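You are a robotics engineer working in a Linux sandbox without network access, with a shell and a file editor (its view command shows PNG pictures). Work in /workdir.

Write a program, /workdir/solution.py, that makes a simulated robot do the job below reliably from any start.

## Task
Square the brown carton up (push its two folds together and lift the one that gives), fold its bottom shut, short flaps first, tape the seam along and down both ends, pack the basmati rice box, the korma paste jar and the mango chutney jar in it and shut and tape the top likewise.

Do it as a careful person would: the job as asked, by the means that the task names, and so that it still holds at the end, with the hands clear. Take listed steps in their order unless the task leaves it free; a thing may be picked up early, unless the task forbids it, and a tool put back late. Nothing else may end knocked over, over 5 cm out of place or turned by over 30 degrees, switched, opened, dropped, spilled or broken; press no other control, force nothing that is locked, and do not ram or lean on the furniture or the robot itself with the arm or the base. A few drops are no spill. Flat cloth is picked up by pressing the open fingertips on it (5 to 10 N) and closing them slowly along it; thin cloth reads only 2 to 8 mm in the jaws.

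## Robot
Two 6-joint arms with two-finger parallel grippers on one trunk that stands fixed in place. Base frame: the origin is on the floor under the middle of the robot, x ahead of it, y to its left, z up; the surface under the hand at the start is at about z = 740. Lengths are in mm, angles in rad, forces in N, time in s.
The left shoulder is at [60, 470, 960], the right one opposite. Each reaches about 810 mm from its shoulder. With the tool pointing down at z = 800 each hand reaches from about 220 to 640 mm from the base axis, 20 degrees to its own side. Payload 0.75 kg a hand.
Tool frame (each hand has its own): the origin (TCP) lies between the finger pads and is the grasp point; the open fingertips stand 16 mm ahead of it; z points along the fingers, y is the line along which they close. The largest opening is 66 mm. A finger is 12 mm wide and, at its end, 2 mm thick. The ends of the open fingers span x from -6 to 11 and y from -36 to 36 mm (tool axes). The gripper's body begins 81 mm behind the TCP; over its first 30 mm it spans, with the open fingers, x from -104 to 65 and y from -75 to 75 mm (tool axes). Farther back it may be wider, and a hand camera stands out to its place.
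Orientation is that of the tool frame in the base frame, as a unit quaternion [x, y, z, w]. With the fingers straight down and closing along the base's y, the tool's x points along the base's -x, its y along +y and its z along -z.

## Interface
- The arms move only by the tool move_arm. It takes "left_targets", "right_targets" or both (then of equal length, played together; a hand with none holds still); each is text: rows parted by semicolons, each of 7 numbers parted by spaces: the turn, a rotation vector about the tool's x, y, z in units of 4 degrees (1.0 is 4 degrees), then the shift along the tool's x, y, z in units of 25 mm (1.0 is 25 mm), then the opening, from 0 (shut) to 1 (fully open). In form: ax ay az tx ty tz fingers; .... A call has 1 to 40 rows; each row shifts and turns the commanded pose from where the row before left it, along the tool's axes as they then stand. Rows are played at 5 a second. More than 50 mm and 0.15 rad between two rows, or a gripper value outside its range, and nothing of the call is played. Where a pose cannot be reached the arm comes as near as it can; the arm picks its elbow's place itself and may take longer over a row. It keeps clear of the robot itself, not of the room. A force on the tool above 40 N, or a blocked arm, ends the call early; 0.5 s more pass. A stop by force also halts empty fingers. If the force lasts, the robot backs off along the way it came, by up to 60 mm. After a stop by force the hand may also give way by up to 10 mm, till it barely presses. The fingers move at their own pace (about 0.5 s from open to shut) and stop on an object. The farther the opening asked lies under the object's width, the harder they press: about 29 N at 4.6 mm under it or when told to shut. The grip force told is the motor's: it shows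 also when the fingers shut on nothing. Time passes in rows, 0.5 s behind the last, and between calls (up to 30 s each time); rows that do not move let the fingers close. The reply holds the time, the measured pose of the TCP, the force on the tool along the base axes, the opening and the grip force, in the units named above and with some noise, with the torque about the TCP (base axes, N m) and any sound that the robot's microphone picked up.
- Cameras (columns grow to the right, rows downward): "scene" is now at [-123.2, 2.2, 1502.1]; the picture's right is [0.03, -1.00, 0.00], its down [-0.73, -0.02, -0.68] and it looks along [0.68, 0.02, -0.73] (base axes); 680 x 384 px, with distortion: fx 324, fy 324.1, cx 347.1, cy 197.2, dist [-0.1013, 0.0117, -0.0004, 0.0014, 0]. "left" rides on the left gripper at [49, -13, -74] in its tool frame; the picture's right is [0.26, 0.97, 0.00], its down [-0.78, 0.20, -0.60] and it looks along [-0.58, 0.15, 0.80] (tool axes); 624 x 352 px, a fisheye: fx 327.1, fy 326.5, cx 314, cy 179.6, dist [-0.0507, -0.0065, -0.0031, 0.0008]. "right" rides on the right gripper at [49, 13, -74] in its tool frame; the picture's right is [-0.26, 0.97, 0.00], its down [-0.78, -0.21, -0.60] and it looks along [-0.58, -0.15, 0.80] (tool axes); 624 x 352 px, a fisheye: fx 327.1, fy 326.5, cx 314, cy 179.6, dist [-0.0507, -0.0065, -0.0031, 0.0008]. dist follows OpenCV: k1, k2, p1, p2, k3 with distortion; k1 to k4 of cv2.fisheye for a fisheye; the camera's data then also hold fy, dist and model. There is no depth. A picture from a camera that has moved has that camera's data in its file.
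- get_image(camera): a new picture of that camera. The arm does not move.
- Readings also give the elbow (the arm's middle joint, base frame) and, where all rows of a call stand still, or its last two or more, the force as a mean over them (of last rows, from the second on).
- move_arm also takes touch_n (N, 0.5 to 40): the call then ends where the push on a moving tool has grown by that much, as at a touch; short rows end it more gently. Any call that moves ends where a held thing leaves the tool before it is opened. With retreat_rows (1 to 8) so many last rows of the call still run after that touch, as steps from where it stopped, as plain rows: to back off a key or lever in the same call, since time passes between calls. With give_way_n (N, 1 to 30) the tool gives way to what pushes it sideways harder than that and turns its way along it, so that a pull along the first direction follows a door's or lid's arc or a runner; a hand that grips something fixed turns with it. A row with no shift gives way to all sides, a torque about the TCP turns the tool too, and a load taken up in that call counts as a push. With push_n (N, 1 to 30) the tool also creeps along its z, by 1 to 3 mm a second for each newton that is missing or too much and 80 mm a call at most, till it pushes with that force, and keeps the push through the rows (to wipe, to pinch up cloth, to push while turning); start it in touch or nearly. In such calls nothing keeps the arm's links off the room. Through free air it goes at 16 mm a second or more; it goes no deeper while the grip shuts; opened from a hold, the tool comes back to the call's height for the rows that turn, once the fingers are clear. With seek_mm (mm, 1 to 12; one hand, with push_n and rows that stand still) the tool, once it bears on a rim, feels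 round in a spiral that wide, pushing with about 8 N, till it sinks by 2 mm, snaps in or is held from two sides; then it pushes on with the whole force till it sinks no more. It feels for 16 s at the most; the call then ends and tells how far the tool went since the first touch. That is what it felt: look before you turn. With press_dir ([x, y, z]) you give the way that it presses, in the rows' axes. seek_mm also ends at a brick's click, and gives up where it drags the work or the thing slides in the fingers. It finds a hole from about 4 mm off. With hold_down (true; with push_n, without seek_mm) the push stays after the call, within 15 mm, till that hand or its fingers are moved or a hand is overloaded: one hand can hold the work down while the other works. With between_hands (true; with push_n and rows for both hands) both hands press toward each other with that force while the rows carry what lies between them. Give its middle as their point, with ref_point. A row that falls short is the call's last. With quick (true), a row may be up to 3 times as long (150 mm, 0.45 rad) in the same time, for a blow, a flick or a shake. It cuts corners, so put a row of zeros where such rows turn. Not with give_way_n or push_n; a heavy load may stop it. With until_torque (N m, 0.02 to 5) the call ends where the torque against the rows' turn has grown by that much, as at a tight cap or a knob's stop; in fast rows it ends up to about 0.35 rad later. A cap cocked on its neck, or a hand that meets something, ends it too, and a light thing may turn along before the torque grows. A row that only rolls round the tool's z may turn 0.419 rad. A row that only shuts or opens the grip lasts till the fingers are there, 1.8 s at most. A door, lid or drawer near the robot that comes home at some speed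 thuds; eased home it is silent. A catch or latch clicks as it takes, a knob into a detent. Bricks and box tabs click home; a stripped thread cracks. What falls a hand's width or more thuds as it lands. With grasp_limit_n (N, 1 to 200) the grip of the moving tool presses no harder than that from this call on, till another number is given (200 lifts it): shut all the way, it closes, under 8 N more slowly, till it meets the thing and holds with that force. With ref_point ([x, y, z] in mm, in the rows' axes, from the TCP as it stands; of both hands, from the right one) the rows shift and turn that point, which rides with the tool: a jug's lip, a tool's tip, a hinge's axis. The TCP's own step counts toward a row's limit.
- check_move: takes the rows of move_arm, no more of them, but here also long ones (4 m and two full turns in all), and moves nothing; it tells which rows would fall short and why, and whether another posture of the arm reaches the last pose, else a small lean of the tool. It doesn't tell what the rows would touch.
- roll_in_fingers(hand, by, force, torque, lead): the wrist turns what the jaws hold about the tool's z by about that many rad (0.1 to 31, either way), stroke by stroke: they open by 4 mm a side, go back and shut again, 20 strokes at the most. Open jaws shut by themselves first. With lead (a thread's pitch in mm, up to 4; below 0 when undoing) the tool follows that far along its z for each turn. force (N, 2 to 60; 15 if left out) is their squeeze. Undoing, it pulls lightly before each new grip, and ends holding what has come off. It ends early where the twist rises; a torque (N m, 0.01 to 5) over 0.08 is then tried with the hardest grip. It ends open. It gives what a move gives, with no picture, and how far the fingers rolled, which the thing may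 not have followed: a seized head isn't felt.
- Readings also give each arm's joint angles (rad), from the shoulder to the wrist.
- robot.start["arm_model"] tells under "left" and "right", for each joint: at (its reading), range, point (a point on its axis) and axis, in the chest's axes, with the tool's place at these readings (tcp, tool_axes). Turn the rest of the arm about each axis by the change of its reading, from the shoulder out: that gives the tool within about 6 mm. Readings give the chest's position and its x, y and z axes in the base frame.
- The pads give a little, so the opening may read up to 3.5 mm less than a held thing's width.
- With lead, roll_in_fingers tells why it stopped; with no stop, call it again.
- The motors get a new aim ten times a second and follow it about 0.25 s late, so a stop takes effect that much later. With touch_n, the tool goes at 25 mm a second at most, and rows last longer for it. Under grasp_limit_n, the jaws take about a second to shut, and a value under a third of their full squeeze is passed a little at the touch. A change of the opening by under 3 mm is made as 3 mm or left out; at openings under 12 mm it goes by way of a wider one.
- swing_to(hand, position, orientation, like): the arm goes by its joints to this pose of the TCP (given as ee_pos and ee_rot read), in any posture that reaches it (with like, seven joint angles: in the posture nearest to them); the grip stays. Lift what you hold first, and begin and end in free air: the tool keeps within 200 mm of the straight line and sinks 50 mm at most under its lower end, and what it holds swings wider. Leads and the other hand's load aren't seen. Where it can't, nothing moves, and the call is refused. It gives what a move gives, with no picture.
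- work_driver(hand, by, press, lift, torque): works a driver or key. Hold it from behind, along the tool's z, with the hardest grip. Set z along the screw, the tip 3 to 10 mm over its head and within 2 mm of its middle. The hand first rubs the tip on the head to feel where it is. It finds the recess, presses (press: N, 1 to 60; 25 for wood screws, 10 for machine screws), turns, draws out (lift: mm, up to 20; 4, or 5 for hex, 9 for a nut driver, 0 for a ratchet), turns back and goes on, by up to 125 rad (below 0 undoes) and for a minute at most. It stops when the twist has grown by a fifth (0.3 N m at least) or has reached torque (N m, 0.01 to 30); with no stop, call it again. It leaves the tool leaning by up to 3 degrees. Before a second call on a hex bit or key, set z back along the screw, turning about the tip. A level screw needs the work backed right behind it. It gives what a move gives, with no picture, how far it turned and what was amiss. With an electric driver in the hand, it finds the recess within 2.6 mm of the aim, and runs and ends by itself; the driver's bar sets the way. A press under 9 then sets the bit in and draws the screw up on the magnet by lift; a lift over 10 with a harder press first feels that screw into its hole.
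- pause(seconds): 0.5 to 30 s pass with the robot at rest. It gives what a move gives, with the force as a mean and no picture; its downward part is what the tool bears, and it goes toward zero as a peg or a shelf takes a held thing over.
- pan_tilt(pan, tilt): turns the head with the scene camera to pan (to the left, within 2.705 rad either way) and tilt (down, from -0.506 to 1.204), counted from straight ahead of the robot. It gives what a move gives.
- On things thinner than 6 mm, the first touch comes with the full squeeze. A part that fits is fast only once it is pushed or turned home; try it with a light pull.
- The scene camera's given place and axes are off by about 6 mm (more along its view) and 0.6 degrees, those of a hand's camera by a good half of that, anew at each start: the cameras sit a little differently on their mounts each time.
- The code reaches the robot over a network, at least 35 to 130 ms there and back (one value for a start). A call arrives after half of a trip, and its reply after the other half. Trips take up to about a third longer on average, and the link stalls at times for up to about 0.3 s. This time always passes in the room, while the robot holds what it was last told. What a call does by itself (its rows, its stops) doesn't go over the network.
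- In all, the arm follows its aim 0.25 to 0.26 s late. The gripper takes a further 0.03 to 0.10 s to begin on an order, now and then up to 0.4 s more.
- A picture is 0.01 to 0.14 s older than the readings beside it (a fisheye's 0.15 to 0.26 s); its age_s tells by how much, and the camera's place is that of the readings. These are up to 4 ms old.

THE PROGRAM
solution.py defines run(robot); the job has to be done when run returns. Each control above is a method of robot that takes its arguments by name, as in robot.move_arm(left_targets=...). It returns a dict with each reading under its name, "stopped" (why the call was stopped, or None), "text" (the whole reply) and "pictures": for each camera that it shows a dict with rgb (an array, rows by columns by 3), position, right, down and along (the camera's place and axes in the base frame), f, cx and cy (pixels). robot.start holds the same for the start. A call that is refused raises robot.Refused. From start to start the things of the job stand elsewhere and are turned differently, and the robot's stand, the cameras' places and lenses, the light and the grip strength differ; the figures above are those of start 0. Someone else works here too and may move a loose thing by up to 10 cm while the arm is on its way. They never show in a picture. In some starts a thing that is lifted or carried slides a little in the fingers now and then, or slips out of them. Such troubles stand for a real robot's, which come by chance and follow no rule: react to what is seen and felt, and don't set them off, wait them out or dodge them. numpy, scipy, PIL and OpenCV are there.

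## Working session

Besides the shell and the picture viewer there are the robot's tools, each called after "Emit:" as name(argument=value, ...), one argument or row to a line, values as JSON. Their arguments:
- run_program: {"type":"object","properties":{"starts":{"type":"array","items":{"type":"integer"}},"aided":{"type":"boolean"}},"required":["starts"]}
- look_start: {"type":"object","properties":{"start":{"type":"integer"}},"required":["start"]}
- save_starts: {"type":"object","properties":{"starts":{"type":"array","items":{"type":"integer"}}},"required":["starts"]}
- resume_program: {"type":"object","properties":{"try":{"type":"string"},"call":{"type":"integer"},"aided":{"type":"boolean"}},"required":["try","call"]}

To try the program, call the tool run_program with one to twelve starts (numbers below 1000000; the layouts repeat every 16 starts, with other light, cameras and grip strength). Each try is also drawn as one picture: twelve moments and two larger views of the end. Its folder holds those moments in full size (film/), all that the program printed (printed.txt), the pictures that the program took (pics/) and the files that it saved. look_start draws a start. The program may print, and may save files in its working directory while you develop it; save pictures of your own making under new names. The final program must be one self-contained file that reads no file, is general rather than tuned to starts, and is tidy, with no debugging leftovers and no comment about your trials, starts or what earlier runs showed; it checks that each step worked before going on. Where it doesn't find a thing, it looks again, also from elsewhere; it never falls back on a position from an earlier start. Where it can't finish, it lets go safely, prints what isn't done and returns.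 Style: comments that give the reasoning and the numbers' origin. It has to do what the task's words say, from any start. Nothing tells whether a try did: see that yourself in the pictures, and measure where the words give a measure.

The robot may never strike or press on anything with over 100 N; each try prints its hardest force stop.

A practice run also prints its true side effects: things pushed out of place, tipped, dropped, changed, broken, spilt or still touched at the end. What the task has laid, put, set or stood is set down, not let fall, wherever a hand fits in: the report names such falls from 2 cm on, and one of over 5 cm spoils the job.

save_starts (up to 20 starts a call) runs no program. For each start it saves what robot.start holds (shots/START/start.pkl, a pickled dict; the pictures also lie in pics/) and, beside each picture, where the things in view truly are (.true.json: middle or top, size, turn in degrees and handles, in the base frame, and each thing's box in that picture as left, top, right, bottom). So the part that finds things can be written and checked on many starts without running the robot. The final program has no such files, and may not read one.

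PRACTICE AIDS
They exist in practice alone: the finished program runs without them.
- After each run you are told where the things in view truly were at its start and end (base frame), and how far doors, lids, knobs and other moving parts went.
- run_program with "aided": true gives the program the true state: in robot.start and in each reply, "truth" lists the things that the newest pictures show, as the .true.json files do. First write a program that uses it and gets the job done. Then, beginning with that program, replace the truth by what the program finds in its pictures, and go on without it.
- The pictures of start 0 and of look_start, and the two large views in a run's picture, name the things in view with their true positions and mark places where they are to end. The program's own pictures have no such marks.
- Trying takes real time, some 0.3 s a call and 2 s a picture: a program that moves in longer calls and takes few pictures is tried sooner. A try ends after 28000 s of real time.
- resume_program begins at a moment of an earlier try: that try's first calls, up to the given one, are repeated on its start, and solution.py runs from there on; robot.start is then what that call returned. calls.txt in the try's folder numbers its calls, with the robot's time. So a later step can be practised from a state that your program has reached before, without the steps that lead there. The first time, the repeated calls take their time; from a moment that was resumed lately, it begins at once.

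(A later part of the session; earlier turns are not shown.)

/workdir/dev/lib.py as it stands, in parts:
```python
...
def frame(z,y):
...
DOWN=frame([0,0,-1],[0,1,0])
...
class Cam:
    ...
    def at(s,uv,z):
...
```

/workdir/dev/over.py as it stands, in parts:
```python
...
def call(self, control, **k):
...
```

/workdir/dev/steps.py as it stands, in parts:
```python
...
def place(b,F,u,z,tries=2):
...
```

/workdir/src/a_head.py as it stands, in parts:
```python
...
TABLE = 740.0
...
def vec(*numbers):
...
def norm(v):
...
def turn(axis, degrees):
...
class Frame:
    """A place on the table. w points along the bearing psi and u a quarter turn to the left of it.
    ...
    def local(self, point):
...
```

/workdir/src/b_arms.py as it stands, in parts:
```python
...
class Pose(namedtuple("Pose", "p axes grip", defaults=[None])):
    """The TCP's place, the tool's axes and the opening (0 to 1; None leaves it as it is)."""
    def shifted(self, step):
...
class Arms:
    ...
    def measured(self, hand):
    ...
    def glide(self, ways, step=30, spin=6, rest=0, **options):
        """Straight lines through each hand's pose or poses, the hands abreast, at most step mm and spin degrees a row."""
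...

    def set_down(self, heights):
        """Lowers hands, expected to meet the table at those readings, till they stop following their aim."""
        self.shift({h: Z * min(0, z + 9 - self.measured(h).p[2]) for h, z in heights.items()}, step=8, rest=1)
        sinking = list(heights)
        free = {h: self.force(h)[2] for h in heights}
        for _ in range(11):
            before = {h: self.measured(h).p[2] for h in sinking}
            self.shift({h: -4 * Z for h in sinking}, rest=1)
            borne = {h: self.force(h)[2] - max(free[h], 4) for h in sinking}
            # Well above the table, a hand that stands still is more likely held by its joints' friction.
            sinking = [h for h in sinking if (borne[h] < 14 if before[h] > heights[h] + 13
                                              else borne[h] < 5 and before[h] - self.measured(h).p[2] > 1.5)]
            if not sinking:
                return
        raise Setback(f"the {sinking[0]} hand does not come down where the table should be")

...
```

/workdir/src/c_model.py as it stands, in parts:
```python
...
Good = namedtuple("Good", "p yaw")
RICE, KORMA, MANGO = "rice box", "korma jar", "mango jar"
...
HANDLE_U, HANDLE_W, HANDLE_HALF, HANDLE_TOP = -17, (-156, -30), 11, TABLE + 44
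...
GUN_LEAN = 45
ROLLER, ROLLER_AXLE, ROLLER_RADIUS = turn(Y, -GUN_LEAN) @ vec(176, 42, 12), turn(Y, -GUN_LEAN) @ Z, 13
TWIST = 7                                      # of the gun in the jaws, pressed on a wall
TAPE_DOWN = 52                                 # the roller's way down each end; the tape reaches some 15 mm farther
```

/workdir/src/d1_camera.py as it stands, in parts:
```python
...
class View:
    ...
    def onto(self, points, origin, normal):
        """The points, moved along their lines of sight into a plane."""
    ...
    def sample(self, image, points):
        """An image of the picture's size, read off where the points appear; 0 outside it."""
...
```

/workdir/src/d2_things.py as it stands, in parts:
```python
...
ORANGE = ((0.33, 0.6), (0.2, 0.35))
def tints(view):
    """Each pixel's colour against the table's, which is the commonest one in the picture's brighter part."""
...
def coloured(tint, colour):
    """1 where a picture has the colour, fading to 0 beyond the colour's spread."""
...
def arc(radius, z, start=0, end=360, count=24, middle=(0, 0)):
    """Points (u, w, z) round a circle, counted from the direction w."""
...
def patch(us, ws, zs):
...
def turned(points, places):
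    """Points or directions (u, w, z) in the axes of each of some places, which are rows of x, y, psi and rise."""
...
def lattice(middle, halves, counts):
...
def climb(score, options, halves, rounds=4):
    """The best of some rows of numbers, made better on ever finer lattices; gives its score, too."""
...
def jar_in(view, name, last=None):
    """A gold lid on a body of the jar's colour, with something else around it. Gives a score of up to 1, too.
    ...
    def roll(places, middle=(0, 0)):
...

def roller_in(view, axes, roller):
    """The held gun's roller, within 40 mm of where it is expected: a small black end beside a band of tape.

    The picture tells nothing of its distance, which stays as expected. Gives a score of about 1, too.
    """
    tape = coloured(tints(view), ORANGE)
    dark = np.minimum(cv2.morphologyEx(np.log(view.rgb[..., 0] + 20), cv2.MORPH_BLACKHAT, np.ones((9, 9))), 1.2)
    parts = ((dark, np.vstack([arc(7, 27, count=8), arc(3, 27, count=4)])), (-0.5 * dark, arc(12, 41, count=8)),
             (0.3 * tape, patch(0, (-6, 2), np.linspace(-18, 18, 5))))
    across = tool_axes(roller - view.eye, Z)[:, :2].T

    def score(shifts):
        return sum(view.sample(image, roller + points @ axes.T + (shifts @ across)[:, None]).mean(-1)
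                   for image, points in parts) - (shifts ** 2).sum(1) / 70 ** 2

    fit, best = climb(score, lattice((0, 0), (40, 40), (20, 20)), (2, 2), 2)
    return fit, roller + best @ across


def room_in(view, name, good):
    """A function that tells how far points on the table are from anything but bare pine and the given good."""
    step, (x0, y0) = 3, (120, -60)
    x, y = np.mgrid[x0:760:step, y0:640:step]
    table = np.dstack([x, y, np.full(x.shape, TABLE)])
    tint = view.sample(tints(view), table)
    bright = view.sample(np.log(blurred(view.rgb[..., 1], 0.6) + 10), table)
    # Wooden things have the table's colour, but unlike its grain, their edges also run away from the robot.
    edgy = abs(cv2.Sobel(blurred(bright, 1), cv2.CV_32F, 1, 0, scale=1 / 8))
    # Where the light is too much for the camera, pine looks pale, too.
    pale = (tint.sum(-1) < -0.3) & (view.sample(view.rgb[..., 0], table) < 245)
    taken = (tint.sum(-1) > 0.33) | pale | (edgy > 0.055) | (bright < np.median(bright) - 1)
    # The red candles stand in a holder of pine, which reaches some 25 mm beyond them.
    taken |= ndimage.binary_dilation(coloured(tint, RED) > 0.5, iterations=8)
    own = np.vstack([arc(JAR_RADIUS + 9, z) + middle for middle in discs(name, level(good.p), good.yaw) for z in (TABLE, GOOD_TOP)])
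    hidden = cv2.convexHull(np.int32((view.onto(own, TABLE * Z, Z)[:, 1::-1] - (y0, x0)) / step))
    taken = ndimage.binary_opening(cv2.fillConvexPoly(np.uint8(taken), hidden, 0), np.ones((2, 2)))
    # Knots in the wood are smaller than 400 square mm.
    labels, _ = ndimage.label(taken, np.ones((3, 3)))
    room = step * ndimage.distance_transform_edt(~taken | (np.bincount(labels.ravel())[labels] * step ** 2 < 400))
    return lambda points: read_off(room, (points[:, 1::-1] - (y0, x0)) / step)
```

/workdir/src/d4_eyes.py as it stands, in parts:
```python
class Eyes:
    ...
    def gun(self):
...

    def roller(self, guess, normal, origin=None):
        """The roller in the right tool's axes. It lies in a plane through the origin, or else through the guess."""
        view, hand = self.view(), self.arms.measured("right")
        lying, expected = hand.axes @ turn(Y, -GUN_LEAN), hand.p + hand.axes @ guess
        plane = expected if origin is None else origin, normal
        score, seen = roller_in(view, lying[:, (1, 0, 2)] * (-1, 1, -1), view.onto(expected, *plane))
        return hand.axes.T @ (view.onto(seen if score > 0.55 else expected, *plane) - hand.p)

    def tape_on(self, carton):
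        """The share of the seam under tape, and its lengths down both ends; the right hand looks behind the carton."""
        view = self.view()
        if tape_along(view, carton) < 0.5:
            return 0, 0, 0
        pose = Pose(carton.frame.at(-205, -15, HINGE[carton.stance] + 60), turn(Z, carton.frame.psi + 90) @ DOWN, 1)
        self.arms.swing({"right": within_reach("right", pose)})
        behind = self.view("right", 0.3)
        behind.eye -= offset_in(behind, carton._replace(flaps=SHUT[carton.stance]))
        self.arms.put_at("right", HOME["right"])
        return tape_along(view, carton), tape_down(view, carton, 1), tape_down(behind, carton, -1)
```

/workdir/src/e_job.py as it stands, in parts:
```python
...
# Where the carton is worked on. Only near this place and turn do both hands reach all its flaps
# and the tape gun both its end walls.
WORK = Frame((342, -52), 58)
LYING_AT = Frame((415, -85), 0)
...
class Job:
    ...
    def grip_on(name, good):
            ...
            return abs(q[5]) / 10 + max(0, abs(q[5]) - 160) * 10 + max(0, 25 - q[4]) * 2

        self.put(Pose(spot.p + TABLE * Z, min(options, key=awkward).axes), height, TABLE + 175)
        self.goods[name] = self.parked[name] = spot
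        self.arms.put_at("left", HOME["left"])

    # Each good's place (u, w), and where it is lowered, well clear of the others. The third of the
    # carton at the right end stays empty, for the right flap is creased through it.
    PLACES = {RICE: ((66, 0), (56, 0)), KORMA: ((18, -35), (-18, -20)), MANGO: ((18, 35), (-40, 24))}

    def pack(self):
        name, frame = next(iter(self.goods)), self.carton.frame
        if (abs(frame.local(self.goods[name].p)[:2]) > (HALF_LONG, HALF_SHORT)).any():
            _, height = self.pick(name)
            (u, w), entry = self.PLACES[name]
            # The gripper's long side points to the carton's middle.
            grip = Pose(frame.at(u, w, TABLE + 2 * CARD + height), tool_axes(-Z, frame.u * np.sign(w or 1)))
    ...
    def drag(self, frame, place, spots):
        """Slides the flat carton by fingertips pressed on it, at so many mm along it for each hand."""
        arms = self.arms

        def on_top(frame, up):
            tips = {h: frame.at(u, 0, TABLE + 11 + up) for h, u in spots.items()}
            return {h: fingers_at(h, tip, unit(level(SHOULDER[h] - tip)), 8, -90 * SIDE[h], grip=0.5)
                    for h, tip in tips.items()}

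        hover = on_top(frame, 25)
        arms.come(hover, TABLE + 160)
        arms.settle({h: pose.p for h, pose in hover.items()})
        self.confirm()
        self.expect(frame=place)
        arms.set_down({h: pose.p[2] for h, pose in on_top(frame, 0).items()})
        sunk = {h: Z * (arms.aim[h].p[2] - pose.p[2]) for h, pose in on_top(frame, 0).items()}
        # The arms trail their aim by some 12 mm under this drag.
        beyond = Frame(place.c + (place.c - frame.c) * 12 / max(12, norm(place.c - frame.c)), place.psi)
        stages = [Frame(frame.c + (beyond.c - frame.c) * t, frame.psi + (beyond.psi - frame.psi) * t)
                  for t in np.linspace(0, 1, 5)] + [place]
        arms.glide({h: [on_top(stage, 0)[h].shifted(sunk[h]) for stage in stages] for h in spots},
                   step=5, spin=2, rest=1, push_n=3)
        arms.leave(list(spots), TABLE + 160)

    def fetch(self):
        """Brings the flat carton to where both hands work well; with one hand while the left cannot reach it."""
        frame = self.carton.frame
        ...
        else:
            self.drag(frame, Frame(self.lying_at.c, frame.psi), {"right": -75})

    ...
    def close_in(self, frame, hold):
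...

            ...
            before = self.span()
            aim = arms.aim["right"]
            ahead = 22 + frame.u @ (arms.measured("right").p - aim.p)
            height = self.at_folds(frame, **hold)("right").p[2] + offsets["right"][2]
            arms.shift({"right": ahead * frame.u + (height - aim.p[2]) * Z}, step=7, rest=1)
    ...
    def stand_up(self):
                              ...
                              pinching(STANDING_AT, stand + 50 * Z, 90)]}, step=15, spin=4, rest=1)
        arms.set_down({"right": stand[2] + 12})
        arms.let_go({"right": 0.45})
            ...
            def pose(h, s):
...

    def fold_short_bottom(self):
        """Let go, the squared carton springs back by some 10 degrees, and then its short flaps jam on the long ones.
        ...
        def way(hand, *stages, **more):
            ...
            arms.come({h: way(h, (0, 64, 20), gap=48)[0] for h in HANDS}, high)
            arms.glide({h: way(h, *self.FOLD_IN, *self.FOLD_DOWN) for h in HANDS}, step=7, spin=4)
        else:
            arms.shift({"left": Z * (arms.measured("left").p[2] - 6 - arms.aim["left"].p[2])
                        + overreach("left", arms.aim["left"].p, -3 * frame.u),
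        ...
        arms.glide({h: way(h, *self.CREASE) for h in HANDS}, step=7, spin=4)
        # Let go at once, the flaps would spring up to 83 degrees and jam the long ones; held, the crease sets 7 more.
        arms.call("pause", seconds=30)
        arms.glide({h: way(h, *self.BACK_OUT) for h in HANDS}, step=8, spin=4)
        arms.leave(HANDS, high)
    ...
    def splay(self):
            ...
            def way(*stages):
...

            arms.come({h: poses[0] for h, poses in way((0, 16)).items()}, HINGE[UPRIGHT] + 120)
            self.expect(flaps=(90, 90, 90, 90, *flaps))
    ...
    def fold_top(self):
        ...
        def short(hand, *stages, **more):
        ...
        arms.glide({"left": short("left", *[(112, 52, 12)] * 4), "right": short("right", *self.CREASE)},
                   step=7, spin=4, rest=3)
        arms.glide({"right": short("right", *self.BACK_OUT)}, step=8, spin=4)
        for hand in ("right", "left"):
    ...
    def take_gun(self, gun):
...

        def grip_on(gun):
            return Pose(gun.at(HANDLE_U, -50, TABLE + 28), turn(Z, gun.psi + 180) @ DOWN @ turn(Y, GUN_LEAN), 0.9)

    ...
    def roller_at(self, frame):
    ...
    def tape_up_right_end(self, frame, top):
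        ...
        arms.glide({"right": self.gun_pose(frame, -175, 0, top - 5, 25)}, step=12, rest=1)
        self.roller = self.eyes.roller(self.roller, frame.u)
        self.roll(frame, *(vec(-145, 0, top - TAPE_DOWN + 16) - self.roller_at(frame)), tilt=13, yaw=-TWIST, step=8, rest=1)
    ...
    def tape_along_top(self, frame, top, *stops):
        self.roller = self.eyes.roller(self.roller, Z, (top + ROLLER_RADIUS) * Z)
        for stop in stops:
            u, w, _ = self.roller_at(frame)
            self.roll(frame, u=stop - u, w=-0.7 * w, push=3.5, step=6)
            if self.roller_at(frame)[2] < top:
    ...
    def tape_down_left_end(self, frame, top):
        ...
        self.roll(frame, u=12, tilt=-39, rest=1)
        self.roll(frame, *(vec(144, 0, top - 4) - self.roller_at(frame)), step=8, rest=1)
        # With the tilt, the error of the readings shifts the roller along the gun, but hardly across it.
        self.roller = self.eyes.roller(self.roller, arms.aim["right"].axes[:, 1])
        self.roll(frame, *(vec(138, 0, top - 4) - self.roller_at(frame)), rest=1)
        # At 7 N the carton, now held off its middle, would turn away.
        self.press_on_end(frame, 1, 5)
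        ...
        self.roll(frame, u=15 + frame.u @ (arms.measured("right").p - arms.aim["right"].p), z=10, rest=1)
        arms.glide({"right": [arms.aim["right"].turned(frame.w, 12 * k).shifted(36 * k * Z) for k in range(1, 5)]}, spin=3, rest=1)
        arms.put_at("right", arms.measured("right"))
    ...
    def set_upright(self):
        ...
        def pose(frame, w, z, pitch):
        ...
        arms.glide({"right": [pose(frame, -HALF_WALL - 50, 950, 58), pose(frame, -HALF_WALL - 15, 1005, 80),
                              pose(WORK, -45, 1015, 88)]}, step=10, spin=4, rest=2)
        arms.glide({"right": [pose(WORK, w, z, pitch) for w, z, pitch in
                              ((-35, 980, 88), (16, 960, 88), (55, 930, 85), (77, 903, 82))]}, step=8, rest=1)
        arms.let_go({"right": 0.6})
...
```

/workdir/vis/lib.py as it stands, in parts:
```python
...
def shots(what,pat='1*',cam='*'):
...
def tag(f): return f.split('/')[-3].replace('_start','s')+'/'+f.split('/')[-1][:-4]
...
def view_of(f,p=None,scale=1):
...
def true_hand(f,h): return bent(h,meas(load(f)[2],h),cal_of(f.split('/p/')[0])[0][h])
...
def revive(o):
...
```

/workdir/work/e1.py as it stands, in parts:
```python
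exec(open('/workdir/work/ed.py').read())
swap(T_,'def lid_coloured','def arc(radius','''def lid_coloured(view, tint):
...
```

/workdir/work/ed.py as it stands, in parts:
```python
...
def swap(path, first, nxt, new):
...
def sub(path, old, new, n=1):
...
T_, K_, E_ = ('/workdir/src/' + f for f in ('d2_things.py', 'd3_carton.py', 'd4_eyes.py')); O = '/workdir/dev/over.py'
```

```bash
cd /workdir && python3 - <<'E'
exec(open('/workdir/work/ed.py').read())
sub(J,"WORK = Frame((342, -52), 58)","WORK = Frame((358, -50), 58)")
sub(J,"""# and the tape gun both its end walls.""","""# and the tape gun both its end walls. The table's edge may be as far out as x = 300.""")
sub(J,"""pose(WORK, -45, 1015, 88)]""","""pose(WORK, -36, 1015, 88)]""")
sub(J,"((-35, 980, 88), (16, 960, 88), (55, 930, 85), (77, 903, 82))","((-26, 980, 88), (23, 960, 86), (60, 930, 82), (77, 903, 77))")
sub(J,"way((0, 16))","way((0, 30))")
sub(J,"""                   step=7, spin=4, rest=3)
        arms.glide({"right": short("right", *self.BACK_OUT)}""","""                   step=7, spin=4)
        self.let_crease_set()
        arms.glide({"right": short("right", *self.BACK_OUT)}""")
sub(J,"""        # Let go at once, the flaps would spring up to 83 degrees and jam the long ones; held, the crease sets 7 more.
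        arms.call("pause", seconds=30)
""","""        self.let_crease_set()
""")
sub(J,"""    def fold_short_bottom(self):""","""    def let_crease_set(self):
        \"\"\"Let go at once, a short flap would spring up to 83 degrees and jam the long ones; held, it sets 7 more.\"\"\"
        self.arms.call("pause", seconds=30)

    def fold_short_bottom(self):""")
sub(J,"""PLACES = {RICE: ((66, 0), (56, 0)), KORMA: ((18, -35), (-18, -20)), MANGO: ((18, 35), (-40, 24))}""",
"""PLACES = {RICE: ((50, 0), (50, 0)), KORMA: ((12, -35), (-20, -20)), MANGO: ((12, 35), (-40, 24))}""")
sub(C,"vec(176, 42, 12)","vec(186, 35, 12)")
E
for a in "40 5 9" "53 5 7"; do set -- $a; W=200 ./sl $1 $2 $3 130 | grep -v "score\|goods\|gun\|--\|469\|470 " | sed 's/ w3[0-9.]*//g; s/flaps.*err/err/; s/true sh.*//; s/lw=.*//' | cut -c1-130 | head -62; done
```

```text
== 5 fetch @100 t=179 real 267
 [104] r [314 -264 899] e[0 -1 -1] F[1 0 4] | (436,-131) -27 
 [105] r [397 -194 790] e[-1 0 -1] F[1 2 4] | (436,-131) -27 
 [106] carton_by_hands 0.4s: lying [433.3 -124.6] psi -26.2 sh 2 err [4.5 -5. ] 1.0 
 [107] r [397 -194 776] e[-2 -1 -2] F[0 1 4] | (436,-131) -27 
 [108] r [397 -194 771] e[-1 -1 -2] F[0 1 4] | (436,-131) -27 
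 [109] r [397 -194 770] e[-1 -1 1] F[-1 -1 11] | (436,-131) -27 
 [110] r [378 -154 770] e[-2 0 1] F[2 4 9] | (425,-101) -29 
 [111] r [303 -232 894] e[1 -1 -6] F[6 6 -1] | (424,-102) -29 
 [113] carton 0.6s: lying [422.8 -94.8] psi -28.3 sh 2 err [5.5 -4.6] 0.7 
== 6 fetch @112 t=199 real 284
 [116] r [305 -240 900] e[-1 -2 0] F[1 1 4] | (424,-102) -29 
 [117] r [384 -164 790] e[-1 -1 -2] F[2 2 3] | (424,-102) -29 
 [118] carton_by_hands 0.4s: lying [422.2 -95.2] psi -28.3 sh 2 err [4.7 -4.8] 0.9 
 [119] r [384 -163 776] e[-1 -1 -2] F[0 1 4] | (424,-102) -29 
 [120] r [384 -163 772] e[-1 -1 -2] F[1 1 4] | (424,-102) -29 
 [121] r [385 -164 770] e[-1 -1 0] F[0 -1 9] | (424,-102) -29 
 [122] r [374 -152 770] e[-4 1 0] F[0 2 7] | (419,-94) -30 
 [123] r [299 -232 895] e[-1 -1 -5] F[7 7 -1] | (418,-94) -30 
 [125] carton 0.7s: lying [416.9 -87.5] psi -29.6 sh 2 err [5. -4.4] 0.4 
== 7 fetch @124 t=219 real 300
 [128] l [380 70 892] e[-3 5 -8] F[-6 9 -1] | r [268 -282 899] e[0 -1 -1] F[1 1 4] | (418,-94) -30 
 [129] l [450 -15 782] e[-2 6 -10] F[-11 14 3] | r [348 -206 790] e[-1 0 -2] F[2 2 4] | (418,-94) -30 
 [130] l [453 -22 782] e[-2 5 -10] F[-12 16 2] | (418,-94) -30 
 [131] carton_by_hands 0.4s: lying [416.9 -87.5] psi -29.4 sh 2 err [5.2 -4.5] 1.0 
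 [132] l [453 -21 776] e[-2 5 -10] F[-8 11 4] | r [348 -207 776] e[-1 -1 -2] F[2 1 4] | (418,-94) -30 
 [133] l [455 -23 776] e[0 4 -6] F[2 -1 3] | r [347 -207 772] e[-1 -1 -2] F[1 1 5] | (418,-94) -30 
 [134] r [348 -207 769] e[-1 -1 -1] F[2 0 7] | (418,-94) -30 t2 
 [135] r [348 -207 769] e[-1 -1 3] F[-3 -2 22] | (418,-94) -30 t2 
 [136] l [426 -4 765] e[13 4 -16] F[-6 12 8] | r [405 -221 770] e[-8 0 4] F[-8 -4 4] | (408,-81) -18 
 [137] l [348 80 866] e[0 0 -34] F[8 -10 -4] | r [321 -287 902] e[-2 -2 2] F[8 4 -1] | (405,-80) -17 
 [140] carton 0.8s: lying [401.8 -79.1] psi -16.9 sh 2 err [-0.1 -3.5] 0.1 
== 8 fetch @139 t=245 real 321
 [143] l [352 86 892] e[-3 4 -8] F[-6 9 1] | r [277 -283 901] e[0 -1 1] F[0 0 4] | (405,-80) -17 
 [144] l [419 0 784] e[-3 5 -8] F[-9 12 3] | r [360 -210 790] e[-1 0 -2] F[1 1 4] | (405,-80) -17 
 [145] l [422 -6 784] e[-3 5 -8] F[-12 15 2] | (405,-80) -17 
 [146] carton_by_hands 0.4s: lying [403.1 -73.4] psi -16.2 sh 2 err [5.5 -3.9] 1.0 
 [147] l [422 -6 776] e[-3 5 -8] F[-10 13 3] | r [360 -210 777] e[-1 0 -1] F[1 1 4] | (405,-80) -17 
 [148] l [422 -6 771] e[-3 5 -9] F[-10 12 4] | r [360 -210 772] e[-1 -1 -1] F[2 2 4] | (405,-80) -17 
 [149] l [422 -6 768] e[-3 5 -8] F[-10 13 5] | r [359 -211 770] e[-2 -1 0] F[1 1 7] | (405,-80) -17 t1 
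 [150] l [424 -7 767] e[-2 4 -4] F[-4 6 5] | r [360 -210 770] e[-1 -1 4] F[-4 -3 21] | (406,-80) -17 t1 
 [151] l [421 -7 766] e[7 1 -6] F[10 -13 6] | r [416 -225 770] e[2 -4 4] F[5 2 8] | (410,-81) -13 
 [152] l [347 81 880] e[-1 0 -20] F[7 -11 -2] | r [323 -287 899] e[-1 -2 -1] F[7 6 -1] | (407,-79) -12 
 [155] carton 0.7s: lying [403.9 -72.2] psi -11.1 sh 2 err [5.8 -4.5] 1.0 
== 9 fetch @154 t=272 real 342
 [158] l [346 97 894] e[-4 6 -6] F[-6 8 0] | r [290 -276 900] e[-1 0 0] F[2 1 5] | (407,-79) -12 
 [159] l [417 5 787] e[0 2 -5] F[2 -3 3] | r [375 -205 791] e[-1 1 -1] F[3 1 4] | (407,-79) -12 
 [160] carton_by_hands 0.3s: lying [404.6 -72.2] psi -11.0 sh 2 err [5.9 -3.5] 0.9 
 [161] l [416 5 776] e[-1 2 -5] F[1 -1 5] | r [375 -205 776] e[-1 1 -1] F[1 1 4] | (407,-79) -12 
 [162] l [416 5 772] e[-1 2 -5] F[2 -1 4] | r [375 -205 771] e[-1 1 -2] F[0 1 4] | (407,-79) -12 
 [163] l [416 6 768] e[-1 3 -5] F[-2 1 5] | r [376 -205 770] e[0 1 1] F[1 1 10] | (407,-79) -12 t1 
 [164] l [416 6 765] e[-1 2 -4] F[-3 4 7] | (407,-79) -12 
 [165] l [416 5 765] e[-1 2 0] F[-4 6 9] | (407,-79) -12 
 [166] l [418 -7 765] e[4 1 0] F[6 -6 5] | r [412 -226 770] e[-1 -4 1] F[-4 -3 7] | (419,-91) -6 
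 [167] l [346 82 887] e[-3 1 -13] F[8 -11 -2] | r [322 -285 896] e[-1 0 -4] F[7 5 -1] | (416,-88) -5 
 [170] carton 0.7s: lying [412. -88.2] psi -4.9 sh 2 err [-0.6 -4.1] 0.1 
== 5 fetch @102 t=182 real 262
 [106] r [369 -220 895] e[-5 -4 -5] F[-5 -4 1] | (477,-83) -18 
 [107] r [455 -149 788] e[-4 -2 -4] F[1 1 4] | (477,-83) -18 
 [108] carton_by_hands 0.4s: lying [481.4 -74.6] psi -16.6 sh 2 err [9.7 1.1] 1.0 
 [109] r [455 -149 776] e[-4 -2 -4] F[-2 -1 4] | (477,-83) -18 
 [110] r [455 -149 772] e[-4 -2 -4] F[-1 0 3] | (477,-83) -18 
 [111] r [455 -148 771] e[-4 -2 -1] F[-4 -4 9] | (478,-84) -18 
 [112] r [393 -163 771] e[1 -4 -1] F[-5 -7 10] | (418,-95) -16 
 [113] r [311 -235 891] e[-1 -2 -9] F[7 6 -1] | (417,-95) -16 
 [115] carton 0.8s: lying [420.4 -91.2] psi -15.9 sh 2 err [55.4 -181.8] 74.1 true end sh 2 [0 0 0 0 0 0 0 0] tilt 0 EYE-OFF
== 6 fetch @114 t=204 real 282
 [118] l [367 73 892] e[-5 4 -8] F[-8 10 0] | r [294 -291 900] e[-1 -1 0] F[2 0 4] | (417,-95) -16 
 [119] l [435 -12 781] e[-5 5 -11] F[-12 15 3] | r [380 -222 789] e[-2 0 -2] F[2 2 3] | (417,-95) -16 
 [120] l [440 -19 781] e[-4 3 -11] F[-12 18 2] | (417,-95) -16 
 [121] carton_by_hands 0.4s: lying [422.2 -85.8] psi -15.1 sh 2 err [10.5 2.5] 1.1 
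 [122] l [440 -20 778] e[-4 2 -9] F[0 0 3] | r [381 -222 777] e[-1 0 -2] F[2 2 4] | (417,-95) -16 
 [123] l [441 -20 777] e[-3 2 -5] F[1 0 3] | r [380 -222 773] e[-1 0 -2] F[2 2 4] | (417,-95) -16 
 [124] r [381 -223 769] e[-1 0 -1] F[0 1 7] | (417,-95) -16 t2 
 [125] r [381 -223 769] e[-1 0 2] F[-3 -2 17] | (417,-95) -16 t2 
 [126] l [421 -4 767] e[7 4 -16] F[-10 17 12] | r [405 -219 771] e[-8 2 4] F[-10 -4 8] | (410,-84) -10 
 [127] l [349 79 868] e[1 -1 -32] F[8 -12 -4] | r [323 -287 900] e[0 -2 0] F[8 4 0] | (408,-83) -9 
 [130] carton 0.7s: lying [411.9 -79.8] psi -8.4 sh 2 err [3.8 1.4] 0.9 
== 7 fetch @129 t=230 real 301
 [133] l [349 89 893] e[-6 5 -7] F[-6 8 0] | r [302 -282 900] e[-1 0 0] F[1 0 4] | (408,-83) -9 
 [134] l [417 1 783] e[-5 5 -9] F[-10 13 4] | r [389 -214 788] e[-1 1 -4] F[1 2 4] | (408,-83) -9 
 [135] l [422 -5 782] e[-4 3 -10] F[-13 17 2] | (408,-83) -9 
 [136] carton_by_hands 0.4s: lying [411.9 -79.8] psi -8.4 sh 2 err [3.3 3.6] 0.2 
 [137] l [422 -5 778] e[-4 3 -7] F[-7 6 4] | r [389 -214 777] e[-2 0 -3] F[1 2 4] | (408,-83) -9 
 [138] l [423 -6 774] e[-3 2 -7] F[-4 5 3] | r [388 -215 773] e[-2 0 -3] F[1 0 4] | (408,-83) -9 
 [139] l [423 -6 770] e[-3 3 -7] F[-3 3 4] | r [388 -215 770] e[-3 -1 -2] F[-1 -1 7] | (408,-82) -9 t1 
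 [140] l [423 -6 769] e[-3 3 -4] F[-10 14 6] | r [388 -215 770] e[-2 0 2] F[-4 -4 19] | (408,-82) -9 t1 
 [141] l [424 -6 766] e[-3 3 -3] F[-5 8 9] | (408,-82) -9 
 [142] l [421 -6 767] e[8 3 -3] F[14 -17 6] | r [409 -223 771] e[-4 -2 3] F[-8 -5 6] | (410,-83) -6 
 [143] l [348 81 884] e[0 1 -16] F[8 -12 -2] | r [322 -287 900] e[-1 -2 0] F[7 5 0] | (407,-80) -5 
 [146] carton 0.7s: lying [410. -70.5] psi -4.2 sh 2 err [9.4 2.8] 0.6 
```

```bash
cd /workdir && python3 - <<'E'
exec(open('/workdir/work/ed.py').read())
sub(B,'''    def set_down(self, heights):
        """Lowers hands, expected to meet the table at those readings, till they stop following their aim."""''','''    def set_down(self, heights, doubt=4):
        """Lowers hands, which should come to bear within doubt mm of those heights, till they stop following their aim."""''')
sub(B,"heights[h] + 13","heights[h] + doubt")
sub(J,'arms.set_down({"right": stand[2] + 12})','arms.set_down({"right": stand[2] + 12}, doubt=13)')
sub(J,"""        # The arms trail their aim by some 12 mm under this drag.
        beyond = Frame(place.c + (place.c - frame.c) * 12 / max(12, norm(place.c - frame.c)), place.psi)""",
"""        # The arms trail their aim by some 12 mm under this drag, and the fingertips slip by a third of a turn.
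        beyond = Frame(place.c + (place.c - frame.c) * 12 / max(12, norm(place.c - frame.c)),
                       place.psi + (place.psi - frame.psi) / 2)""")
sub(J,"for t in np.linspace(0, 1, 5)] + [place]","for t in np.linspace(0, 1, 5)] + [Frame(place.c, beyond.psi)]")
sub(J,"""Frame(self.lying_at.c, frame.psi), {"right": -75}""","""Frame(self.lying_at.at(12, -10, 0), frame.psi), {"right": -75}""")
# tape
sub(J,"""        def grip_on(gun):
            return Pose(gun.at(HANDLE_U, -50, TABLE + 28), turn(Z, gun.psi + 180) @ DOWN @ turn(Y, GUN_LEAN), 0.9)""",
"""        def grip_on(gun):
            return Pose(gun.at(HANDLE_U, -50, TABLE + 28), turn(Z, gun.psi + 180) @ DOWN @ turn(Y, GUN_LEAN + SAG), 0.9)""")
sub(C,"TWIST = 7 ","SAG = 4                                        # the wrist gives so much under the gun, which is gripped as much askew\nTWIST = 7 ")
sub(J,"self.roller = self.eyes.roller(self.roller, frame.u)","""self.roller = self.eyes.roller(self.roller, arms.aim["right"].axes[:, 1])""")
sub(J,"""        self.roll(frame, *(vec(144, 0, top - 4) - self.roller_at(frame)), step=8, rest=1)
        # With the tilt, the error of the readings shifts the roller along the gun, but hardly across it.
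        self.roller = self.eyes.roller(self.roller, arms.aim["right"].axes[:, 1])
        self.roll(frame, *(vec(138, 0, top - 4) - self.roller_at(frame)), rest=1)
""","""        for u, step in ((144, 8), (138, 5)):
            self.roll(frame, *(vec(u, 0, top - 6) - self.roller_at(frame)), step=step, rest=1)
""")
sub(J,"""            aim = arms.aim["right"]
            self.roll(frame, u=u - frame.local(aim.p + aim.axes @ self.roller)[0], tilt=-14, yaw=yaw,
                      z=top + z - self.roller_at(frame)[2])""","""            aim, (_, w, height) = arms.aim["right"], self.roller_at(frame)
            self.roll(frame, u - frame.local(aim.p + aim.axes @ self.roller)[0], -0.5 * max(0, w), top + z - height,
                      tilt=-14, yaw=yaw)""")
sub(J,"""            self.roll(frame, u=stop - u, w=-0.7 * w, push=3.5, step=6)""","""            # Steered aside by more than one part in seven, the tape tears.
            self.roll(frame, u=stop - u, w=-np.clip(0.7 * w, *sorted(((u - stop) / 7, (stop - u) / 7))), push=3.5, step=6)""")
sub(T_,"""             (0.3 * tape, patch(0, (-6, 2), np.linspace(-18, 18, 5))))""","""             (0.3 * tape, patch(0, (-6, 2, 8), np.linspace(-18, 18, 5))), (-0.3 * tape, patch(0, (18, 22), np.linspace(-18, 18, 5))))""")
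E
sed -n 37,46p src/d2_things.py; cat > vis/rol10.py <<'E'
exec(open('/workdir/vis/lib.py').read())
G=turn(Y,-GUN_LEAN); k=0
for f,p,t,r,n in shots('roller','130*'):
    a=revive(n['args']); v=view_of(f); h=true_hand(f,'right'); ly=h.axes@G; ax=ly[:,(1,0,2)]*(-1,1,-1)
    if h.p[0]<150: continue
    out=[]
    for g in ((186,35,8),(176,42,12),(196,30,8)):
        exp=h.p+ly@vec(*g); sc,seen=roller_in(v,ax,exp); out.append((sc,ly.T@(v.onto(seen,h.p+ly@vec(186,35,8),ly[:,1])-h.p)))
    sp=np.ptp([q[0] for s,q in out]); k+=1
    if sp>4 or out[0][0]<0.6: print(tag(f),len(a),*[f'{s:.2f} {q.round()}' for s,q in out])
print(k)
E
python3 vis/rol10.py
```

```text
def arc(radius, z, start=0, end=360, count=24, middle=(0, 0)):
    """Points (u, w, z) round a circle, counted from the direction w."""
    angles = start + (np.arange(count) + 0.5) * (end - start) / count
    return np.column_stack([middle[0] + radius * sin(angles), middle[1] + radius * cos(angles), np.full(count, z)])


def patch(us, ws, zs):
    return np.stack(np.meshgrid(us, ws, zs), -1).reshape(-1, 3)


130s40/487s 3 0.88 [187.  35.  17.] 0.90 [188.  35.  17.] 0.88 [192.  35.  18.]
130s42/185s 3 0.93 [201.  35.  22.] 0.92 [176.  35.  14.] 0.94 [201.  35.  22.]
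130s47/577s 3 0.42 [168.  35.   5.] 0.42 [168.  35.   6.] 0.40 [168.  35.   4.]
130s55/238s 3 1.02 [188.  35.   6.] 1.00 [188.  35.   6.] 1.03 [193.  35.   6.]
78
```

```bash
cd /workdir && python3 - <<'E'
exec(open('/workdir/work/ed.py').read())
swap(T_,"def roller_in(","def room_in(",'''def roller_in(view, axes, roller, along):
    """The held gun's roller: a small black end beside the foot of a band of tape. Gives a score of about 1, too.

    Between the flat pads the gun can slide along itself, by so many mm at most, and swing along the roller's axle.
    """
    tape = coloured(tints(view), ORANGE)
    dark = np.minimum(cv2.morphologyEx(np.log(view.rgb[..., 0] + 20), cv2.MORPH_BLACKHAT, np.ones((9, 9))), 1.2)
    band = np.linspace(-18, 18, 5)
    parts = ((dark, np.vstack([arc(7, 27, count=8), arc(3, 27, count=4)])), (-0.5 * dark, arc(12, 41, count=8)),
             (0.3 * tape, patch(0, (-6, 2, 8), band)), (-0.3 * tape, patch(0, (18, 22), band)))

    def score(shifts):
        return sum(view.sample(image, roller + points @ axes.T + (shifts @ axes.T[1:])[:, None]).mean(-1)
                   for image, points in parts) - ((shifts / (5 * along, 70)) ** 2).sum(1)

    fit, best = climb(score, lattice((0, 0), (along, 40), (along // 2, 20)), (2, 2), 2)
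    return fit, roller + best @ axes.T[1:]


''')
swap(E_,"    def roller(","    def tape_on(",'''    def roller(self, guess, along):
        """The roller in the right tool's axes."""
        view, hand = self.view(), self.arms.measured("right")
        lying = hand.axes @ turn(Y, -GUN_LEAN)
        score, seen = roller_in(view, lying[:, (1, 0, 2)] * (-1, 1, -1), hand.p + hand.axes @ guess, along)
        return hand.axes.T @ (seen - hand.p) if score > 0.55 else guess

''')
sub(J,"""self.eyes.roller(self.roller, arms.aim["right"].axes[:, 1])""","self.eyes.roller(self.roller, 20)")
sub(J,"self.eyes.roller(self.roller, Z, (top + ROLLER_RADIUS) * Z)","self.eyes.roller(self.roller, 4)")
sub(J,"""            # Steered aside by more than one part in seven, the tape tears.
            self.roll(frame, u=stop - u, w=-np.clip(0.7 * w, *sorted(((u - stop) / 7, (stop - u) / 7))), push=3.5, step=6)""",
"""            # Steered aside by much more than 8 mm in such a stroke, the tape tears.
            self.roll(frame, u=stop - u, w=-np.clip(0.7 * w, -8, 8), push=3.5, step=6)""")
sub(J,"""        arms.glide({"right": [arms.aim["right"].turned(frame.w, 12 * k).shifted(36 * k * Z) for k in range(1, 5)]}, spin=3, rest=1)""",
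"""        arms.glide({"right": [arms.aim["right"].turned(frame.w, 12 * k).shifted(36 * k * Z - 2 * k * k * frame.w)
                              for k in range(1, 5)]}, spin=3, rest=1)""")
E
sed -n 62,75p src/d2_things.py; sed -i 's/roller_in(v,ax,exp)/roller_in(v,ax,exp,20 if len(a)==2 else 4)/; s/for g in ((186,35,8),(176,42,12),(196,30,8))/for g in ((186,35,8),(176,42,12),(196,30,8))[:7-2*len(a)]/' vis/rol10.py; python3 vis/rol10.py; python3 work/dry2.py 0 5 11 12; cat > /tmp/t.py <<'E'
exec(open('/workdir/vis/lib.py').read())
for f,p,t,r,n in shots('goods','130_start44'):
    v=view_of(f); print(tag(f),jar_in(v,MANGO,Good(vec(*t['mango chutney jar']['centre']),0) if 'mango chutney jar' in t else None))
E
python3 /tmp/t.py | head -5
```

```text
def lattice(middle, halves, counts):
    axes = [np.linspace(-half, half, 2 * count + 1) if half else [0] for half, count in zip(halves, counts)]
    return np.stack(np.meshgrid(*axes), -1).reshape(-1, len(halves)) + middle


def climb(score, options, halves, rounds=4):
    """The best of some rows of numbers, made better on ever finer lattices; gives its score, too."""
    for k in range(rounds + 1):
        scores = score(options)
        best = options[scores.argmax()]
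        options = lattice(best, np.array(halves) / 2 ** k, [2] * len(best))
    return scores.max(), best


130s47/577s 3 0.03 [182.  35.  17.]
130s50/374s 3 0.53 [187.  35.  11.]
78
0 calibra calibra make_ro make_ro make_ro fetch fetch open_up stand_u fold_sh fold_lo tape tidy_gu note_ta tip_ove set_upr splay pack pack pack fold_to tape tidy_gu note_ta
5 calibra calibra make_ro make_ro make_ro fetch fetch open_up stand_u fold_sh fold_lo tape tidy_gu note_ta tip_ove set_upr splay pack pack pack fold_to tape tidy_gu note_ta
11 calibra calibra make_ro make_ro fetch open_up stand_u fold_sh fold_lo tape tidy_gu note_ta tip_ove set_upr splay pack pack pack fold_to tape tidy_gu note_ta
12 calibra calibra make_ro make_ro fetch open_up stand_u fold_sh fold_lo tape tidy_gu note_ta tip_ove set_upr splay pack pack pack fold_to tape tidy_gu note_ta
130s44/041s (np.float64(0.9266588401794433), Good(p=array([463.,   2.,   0.]), yaw=0))
130s44/063s (np.float64(0.928868145942688), Good(p=array([463.,   2.,   0.]), yaw=0))
130s44/085s (np.float64(0.5229225468635559), Good(p=array([295., 376.,   0.]), yaw=0))
130s44/087l (np.float64(0.7128500354290008), Good(p=array([291., 378.,   0.]), yaw=0))
130s44/089l (np.float64(0.42396780848503113), Good(p=array([498., 166.,   0.]), yaw=0))
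```

```bash
cd /workdir && sed -n 1,126p src/d3_carton.py; ./bld patience=3
```

```text
def panels(carton):
    """Corners of the four walls and the eight flaps, in the carton's frame as (u, w, z). Each starts with its hinge."""
    to_back, to_top, height = {LYING: (Z, Y, CARD + HALF_SHORT * sin(carton.shear)),
                               BOTTOM_UP: (Y, -Z, FLAP + HALF_WALL), ON_SIDE: (-Z, -Y, HALF_SHORT + CARD),
                               UPRIGHT: (-Y, Z, HALF_WALL + CARD / 2)}[carton.stance]
    across = to_back * sin(carton.shear) - X * cos(carton.shear)
    to_left = X * sin(carton.shear) + to_back * cos(carton.shear)
    middle = (TABLE + height) * Z - (carton.stance == LYING) * HALF_SHORT * cos(carton.shear) * X
    sides = [(s * HALF_LONG * X, s * to_left, HALF_SHORT * across, HALF_WALL - SHORT_DROP) for s in (1, -1)]
    sides += [(s * HALF_SHORT * across, s * to_back, HALF_LONG * X, HALF_WALL) for s in (-1, 1)]

    def panel(start, half, length):
        return [start - half, start + half, start + half + length, start - half + length]

    walls = [panel(middle + at + CARD * out - HALF_WALL * to_top, half + CARD * unit(half) * sin(carton.shear),
                   2 * HALF_WALL * to_top) for at, out, half, _ in sides]
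    flaps = [panel(middle + at + CARD * (1 - abs(sin(angle)) / 2) * out + end * hinge * to_top, half,
                   FLAP * (end * to_top * cos(angle) - out * sin(angle)))
             for (at, out, half, hinge), end, angle in zip(sides * 2, [-1] * 4 + [1] * 4, carton.flaps)]
    return np.array(walls + flaps)


def outline(carton, eye, step=12):
    """Points on the carton's edges that the eye sees, in its frame, with their tangents and weights."""
    quads = panels(carton)
    lines = [(wall[i], wall[(i + 1) % 4], 1) for wall in quads[:2] for i in (1, 3)]
    for k, (flap, angle) in enumerate(zip(quads[4:], carton.flaps)):
        # A crease that is hardly bent hardly shows, and tape hides the edges of a shut long flap.
        lines.append((*quads[k % 4].reshape(2, 2, 3)[k // 4], np.clip(abs(angle) / 25, 0.1, 1)))
        if k % 4 < 2 or angle < 88:
            lines += [(flap[i], flap[(i + 1) % 4], 1) for i in (1, 2, 3)]
    rows = []
    for a, b, weight in lines:
        count = round(norm(b - a) / step)
        t = (np.arange(count)[:, None] + 0.5) / count
        rows.append(np.hstack([a + t * (b - a), np.tile([*unit(b - a), weight], (count, 1))]))
    rows = np.vstack(rows)
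    # A point is hidden if its line of sight passes through a panel, which is tested in the panel's own axes.
    own = np.stack([quads[:, 1] - quads[:, 0], quads[:, 3] - quads[:, 0]], 1)
    sizes = np.linalg.norm(own, axis=-1)
    own = own / sizes[..., None]
    own = np.concatenate([own, np.cross(own[:, :1], own[:, 1:])], 1)
    start = np.einsum("kij,nkj->nki", own, rows[:, None, :3] - quads[:, 0])
    sight = carton.frame.local(eye) - rows[:, :3]
    sight = np.einsum("kij,nj->nki", own, sight / np.linalg.norm(sight, axis=1, keepdims=True))
    way = -start[..., 2] / (sight[..., 2] + 1e-9)
    hit = (start + way[..., None] * sight)[..., :2]
    rows = rows[~((way > 4) & (hit > 2).all(-1) & (hit < sizes - 2).all(-1)).any(1)]
    return rows[:, :3], rows[:, 3:6], rows[:, 6]


def match(edges, carton, places, field, step=12):
    """How well the carton fits the picture at each of some places."""
    points, tangents, weights = outline(carton, edges.view.eye, step)
    return edges.support(placed(points, places), turned(tangents, places), field) @ weights * step


def around(frame, mm, degrees, counts):
    return lattice((*frame.c[:2], frame.psi, 0), (mm, mm, degrees, 0), (counts[0], *counts, 0))


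def refined(edges, carton, shears):
    """The best fit near a rough one, by ever finer grids; gives its score, too."""
    for mm, field in ((10, edges.coarse), (5, edges.fine), (2.5, edges.fine), (1.2, edges.fine)):
        options = []
        for shear in {np.clip(carton.shear + mm * k, *shears) for k in (-0.4, -0.2, 0, 0.2, 0.4)}:
            places = around(carton.frame, mm, 0.35 * mm, (2, 2))
            scores = match(edges, carton._replace(shear=shear), places, field)
            options.append((scores.max(), shear, places[scores.argmax()]))
        score, shear, (x, y, psi, _) = max(options, key=lambda option: option[0])
        carton = carton._replace(frame=Frame((x, y), psi), shear=shear)
    return score, carton


def fit_flaps(edges, carton, ranges):
    """Turns each flap within its range to where the picture fits best; a flap that doesn't show stays as expected."""
    place = around(carton.frame, 0, 0, (0, 0))
    for k, (least, most) in ranges.items():
        angles = np.arange(least, most + 1, 4)
        options = [carton._replace(flaps=(*carton.flaps[:k], angle, *carton.flaps[k + 1:])) for angle in angles]
        scores = [match(edges, option, place, edges.fine, 8)[0] for option in options]
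        carton = options[np.argmax(scores - np.minimum(abs(angles - carton.flaps[k]) / 2, 20))]
    return carton


def search(edges, guess, mm, degrees, shears):
    """The best fit within so many mm and degrees of the guess, its shear within a range; gives its score, too."""
    places = around(guess.frame, mm, degrees, (int(np.ceil(mm / 9)), int(np.ceil(degrees / 4))))
    found = []
    for shear in np.linspace(*shears, 1 + int(np.ptp(shears) / 5)):
        scores = match(edges, guess._replace(shear=shear), places, edges.coarse, 20)
        found += [(scores[i], shear, places[i]) for i in np.argsort(-scores)[:20]]
    starts = []
    for _, shear, (x, y, psi, _) in sorted(found, key=lambda option: -option[0]):
        frame = Frame((x, y), psi)
        if len(starts) < 4 and not any(frame.near(other.frame, 15, 6) and abs(shear - other.shear) < 8 for other in starts):
            starts.append(guess._replace(frame=frame, shear=shear))
    return max((refined(edges, start, shears) for start in starts), key=lambda option: option[0])


def located(edges, guess, mm, degrees):
    """The carton near the guess, or within so many mm and degrees of it if it clearly fits better there."""
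    if max(guess.flaps[:2]) > 50:
        shears = 90, 90
    elif guess.shear < 5:
        shears = 2, 2
    else:
        shears = max(2, guess.shear - 20), guess.shear + 20
    score, carton = search(edges, guess, 27, 8, shears)
    if mm:
        _, far = search(edges, guess, mm, degrees, shears if degrees > 30 else (carton.shear,) * 2)
        far_score, far = refined(edges, far, shears)
        if far_score > 1.1 * score + 15:
            return far_score, far
    return score, carton


def offset_in(view, carton):
    """How far from its known place a hand's camera sees the carton."""
    edges, known = Edges(view), (*carton.frame.c[:2], carton.frame.psi, 0)
    _, place = climb(lambda places: match(edges, carton, places, edges.coarse, 6),
                     lattice(known, (28, 28, 0, 12), (7, 7, 0, 2)), (3, 3, 2, 4), 2)
    return (place - known)[[0, 1, 3]]
```

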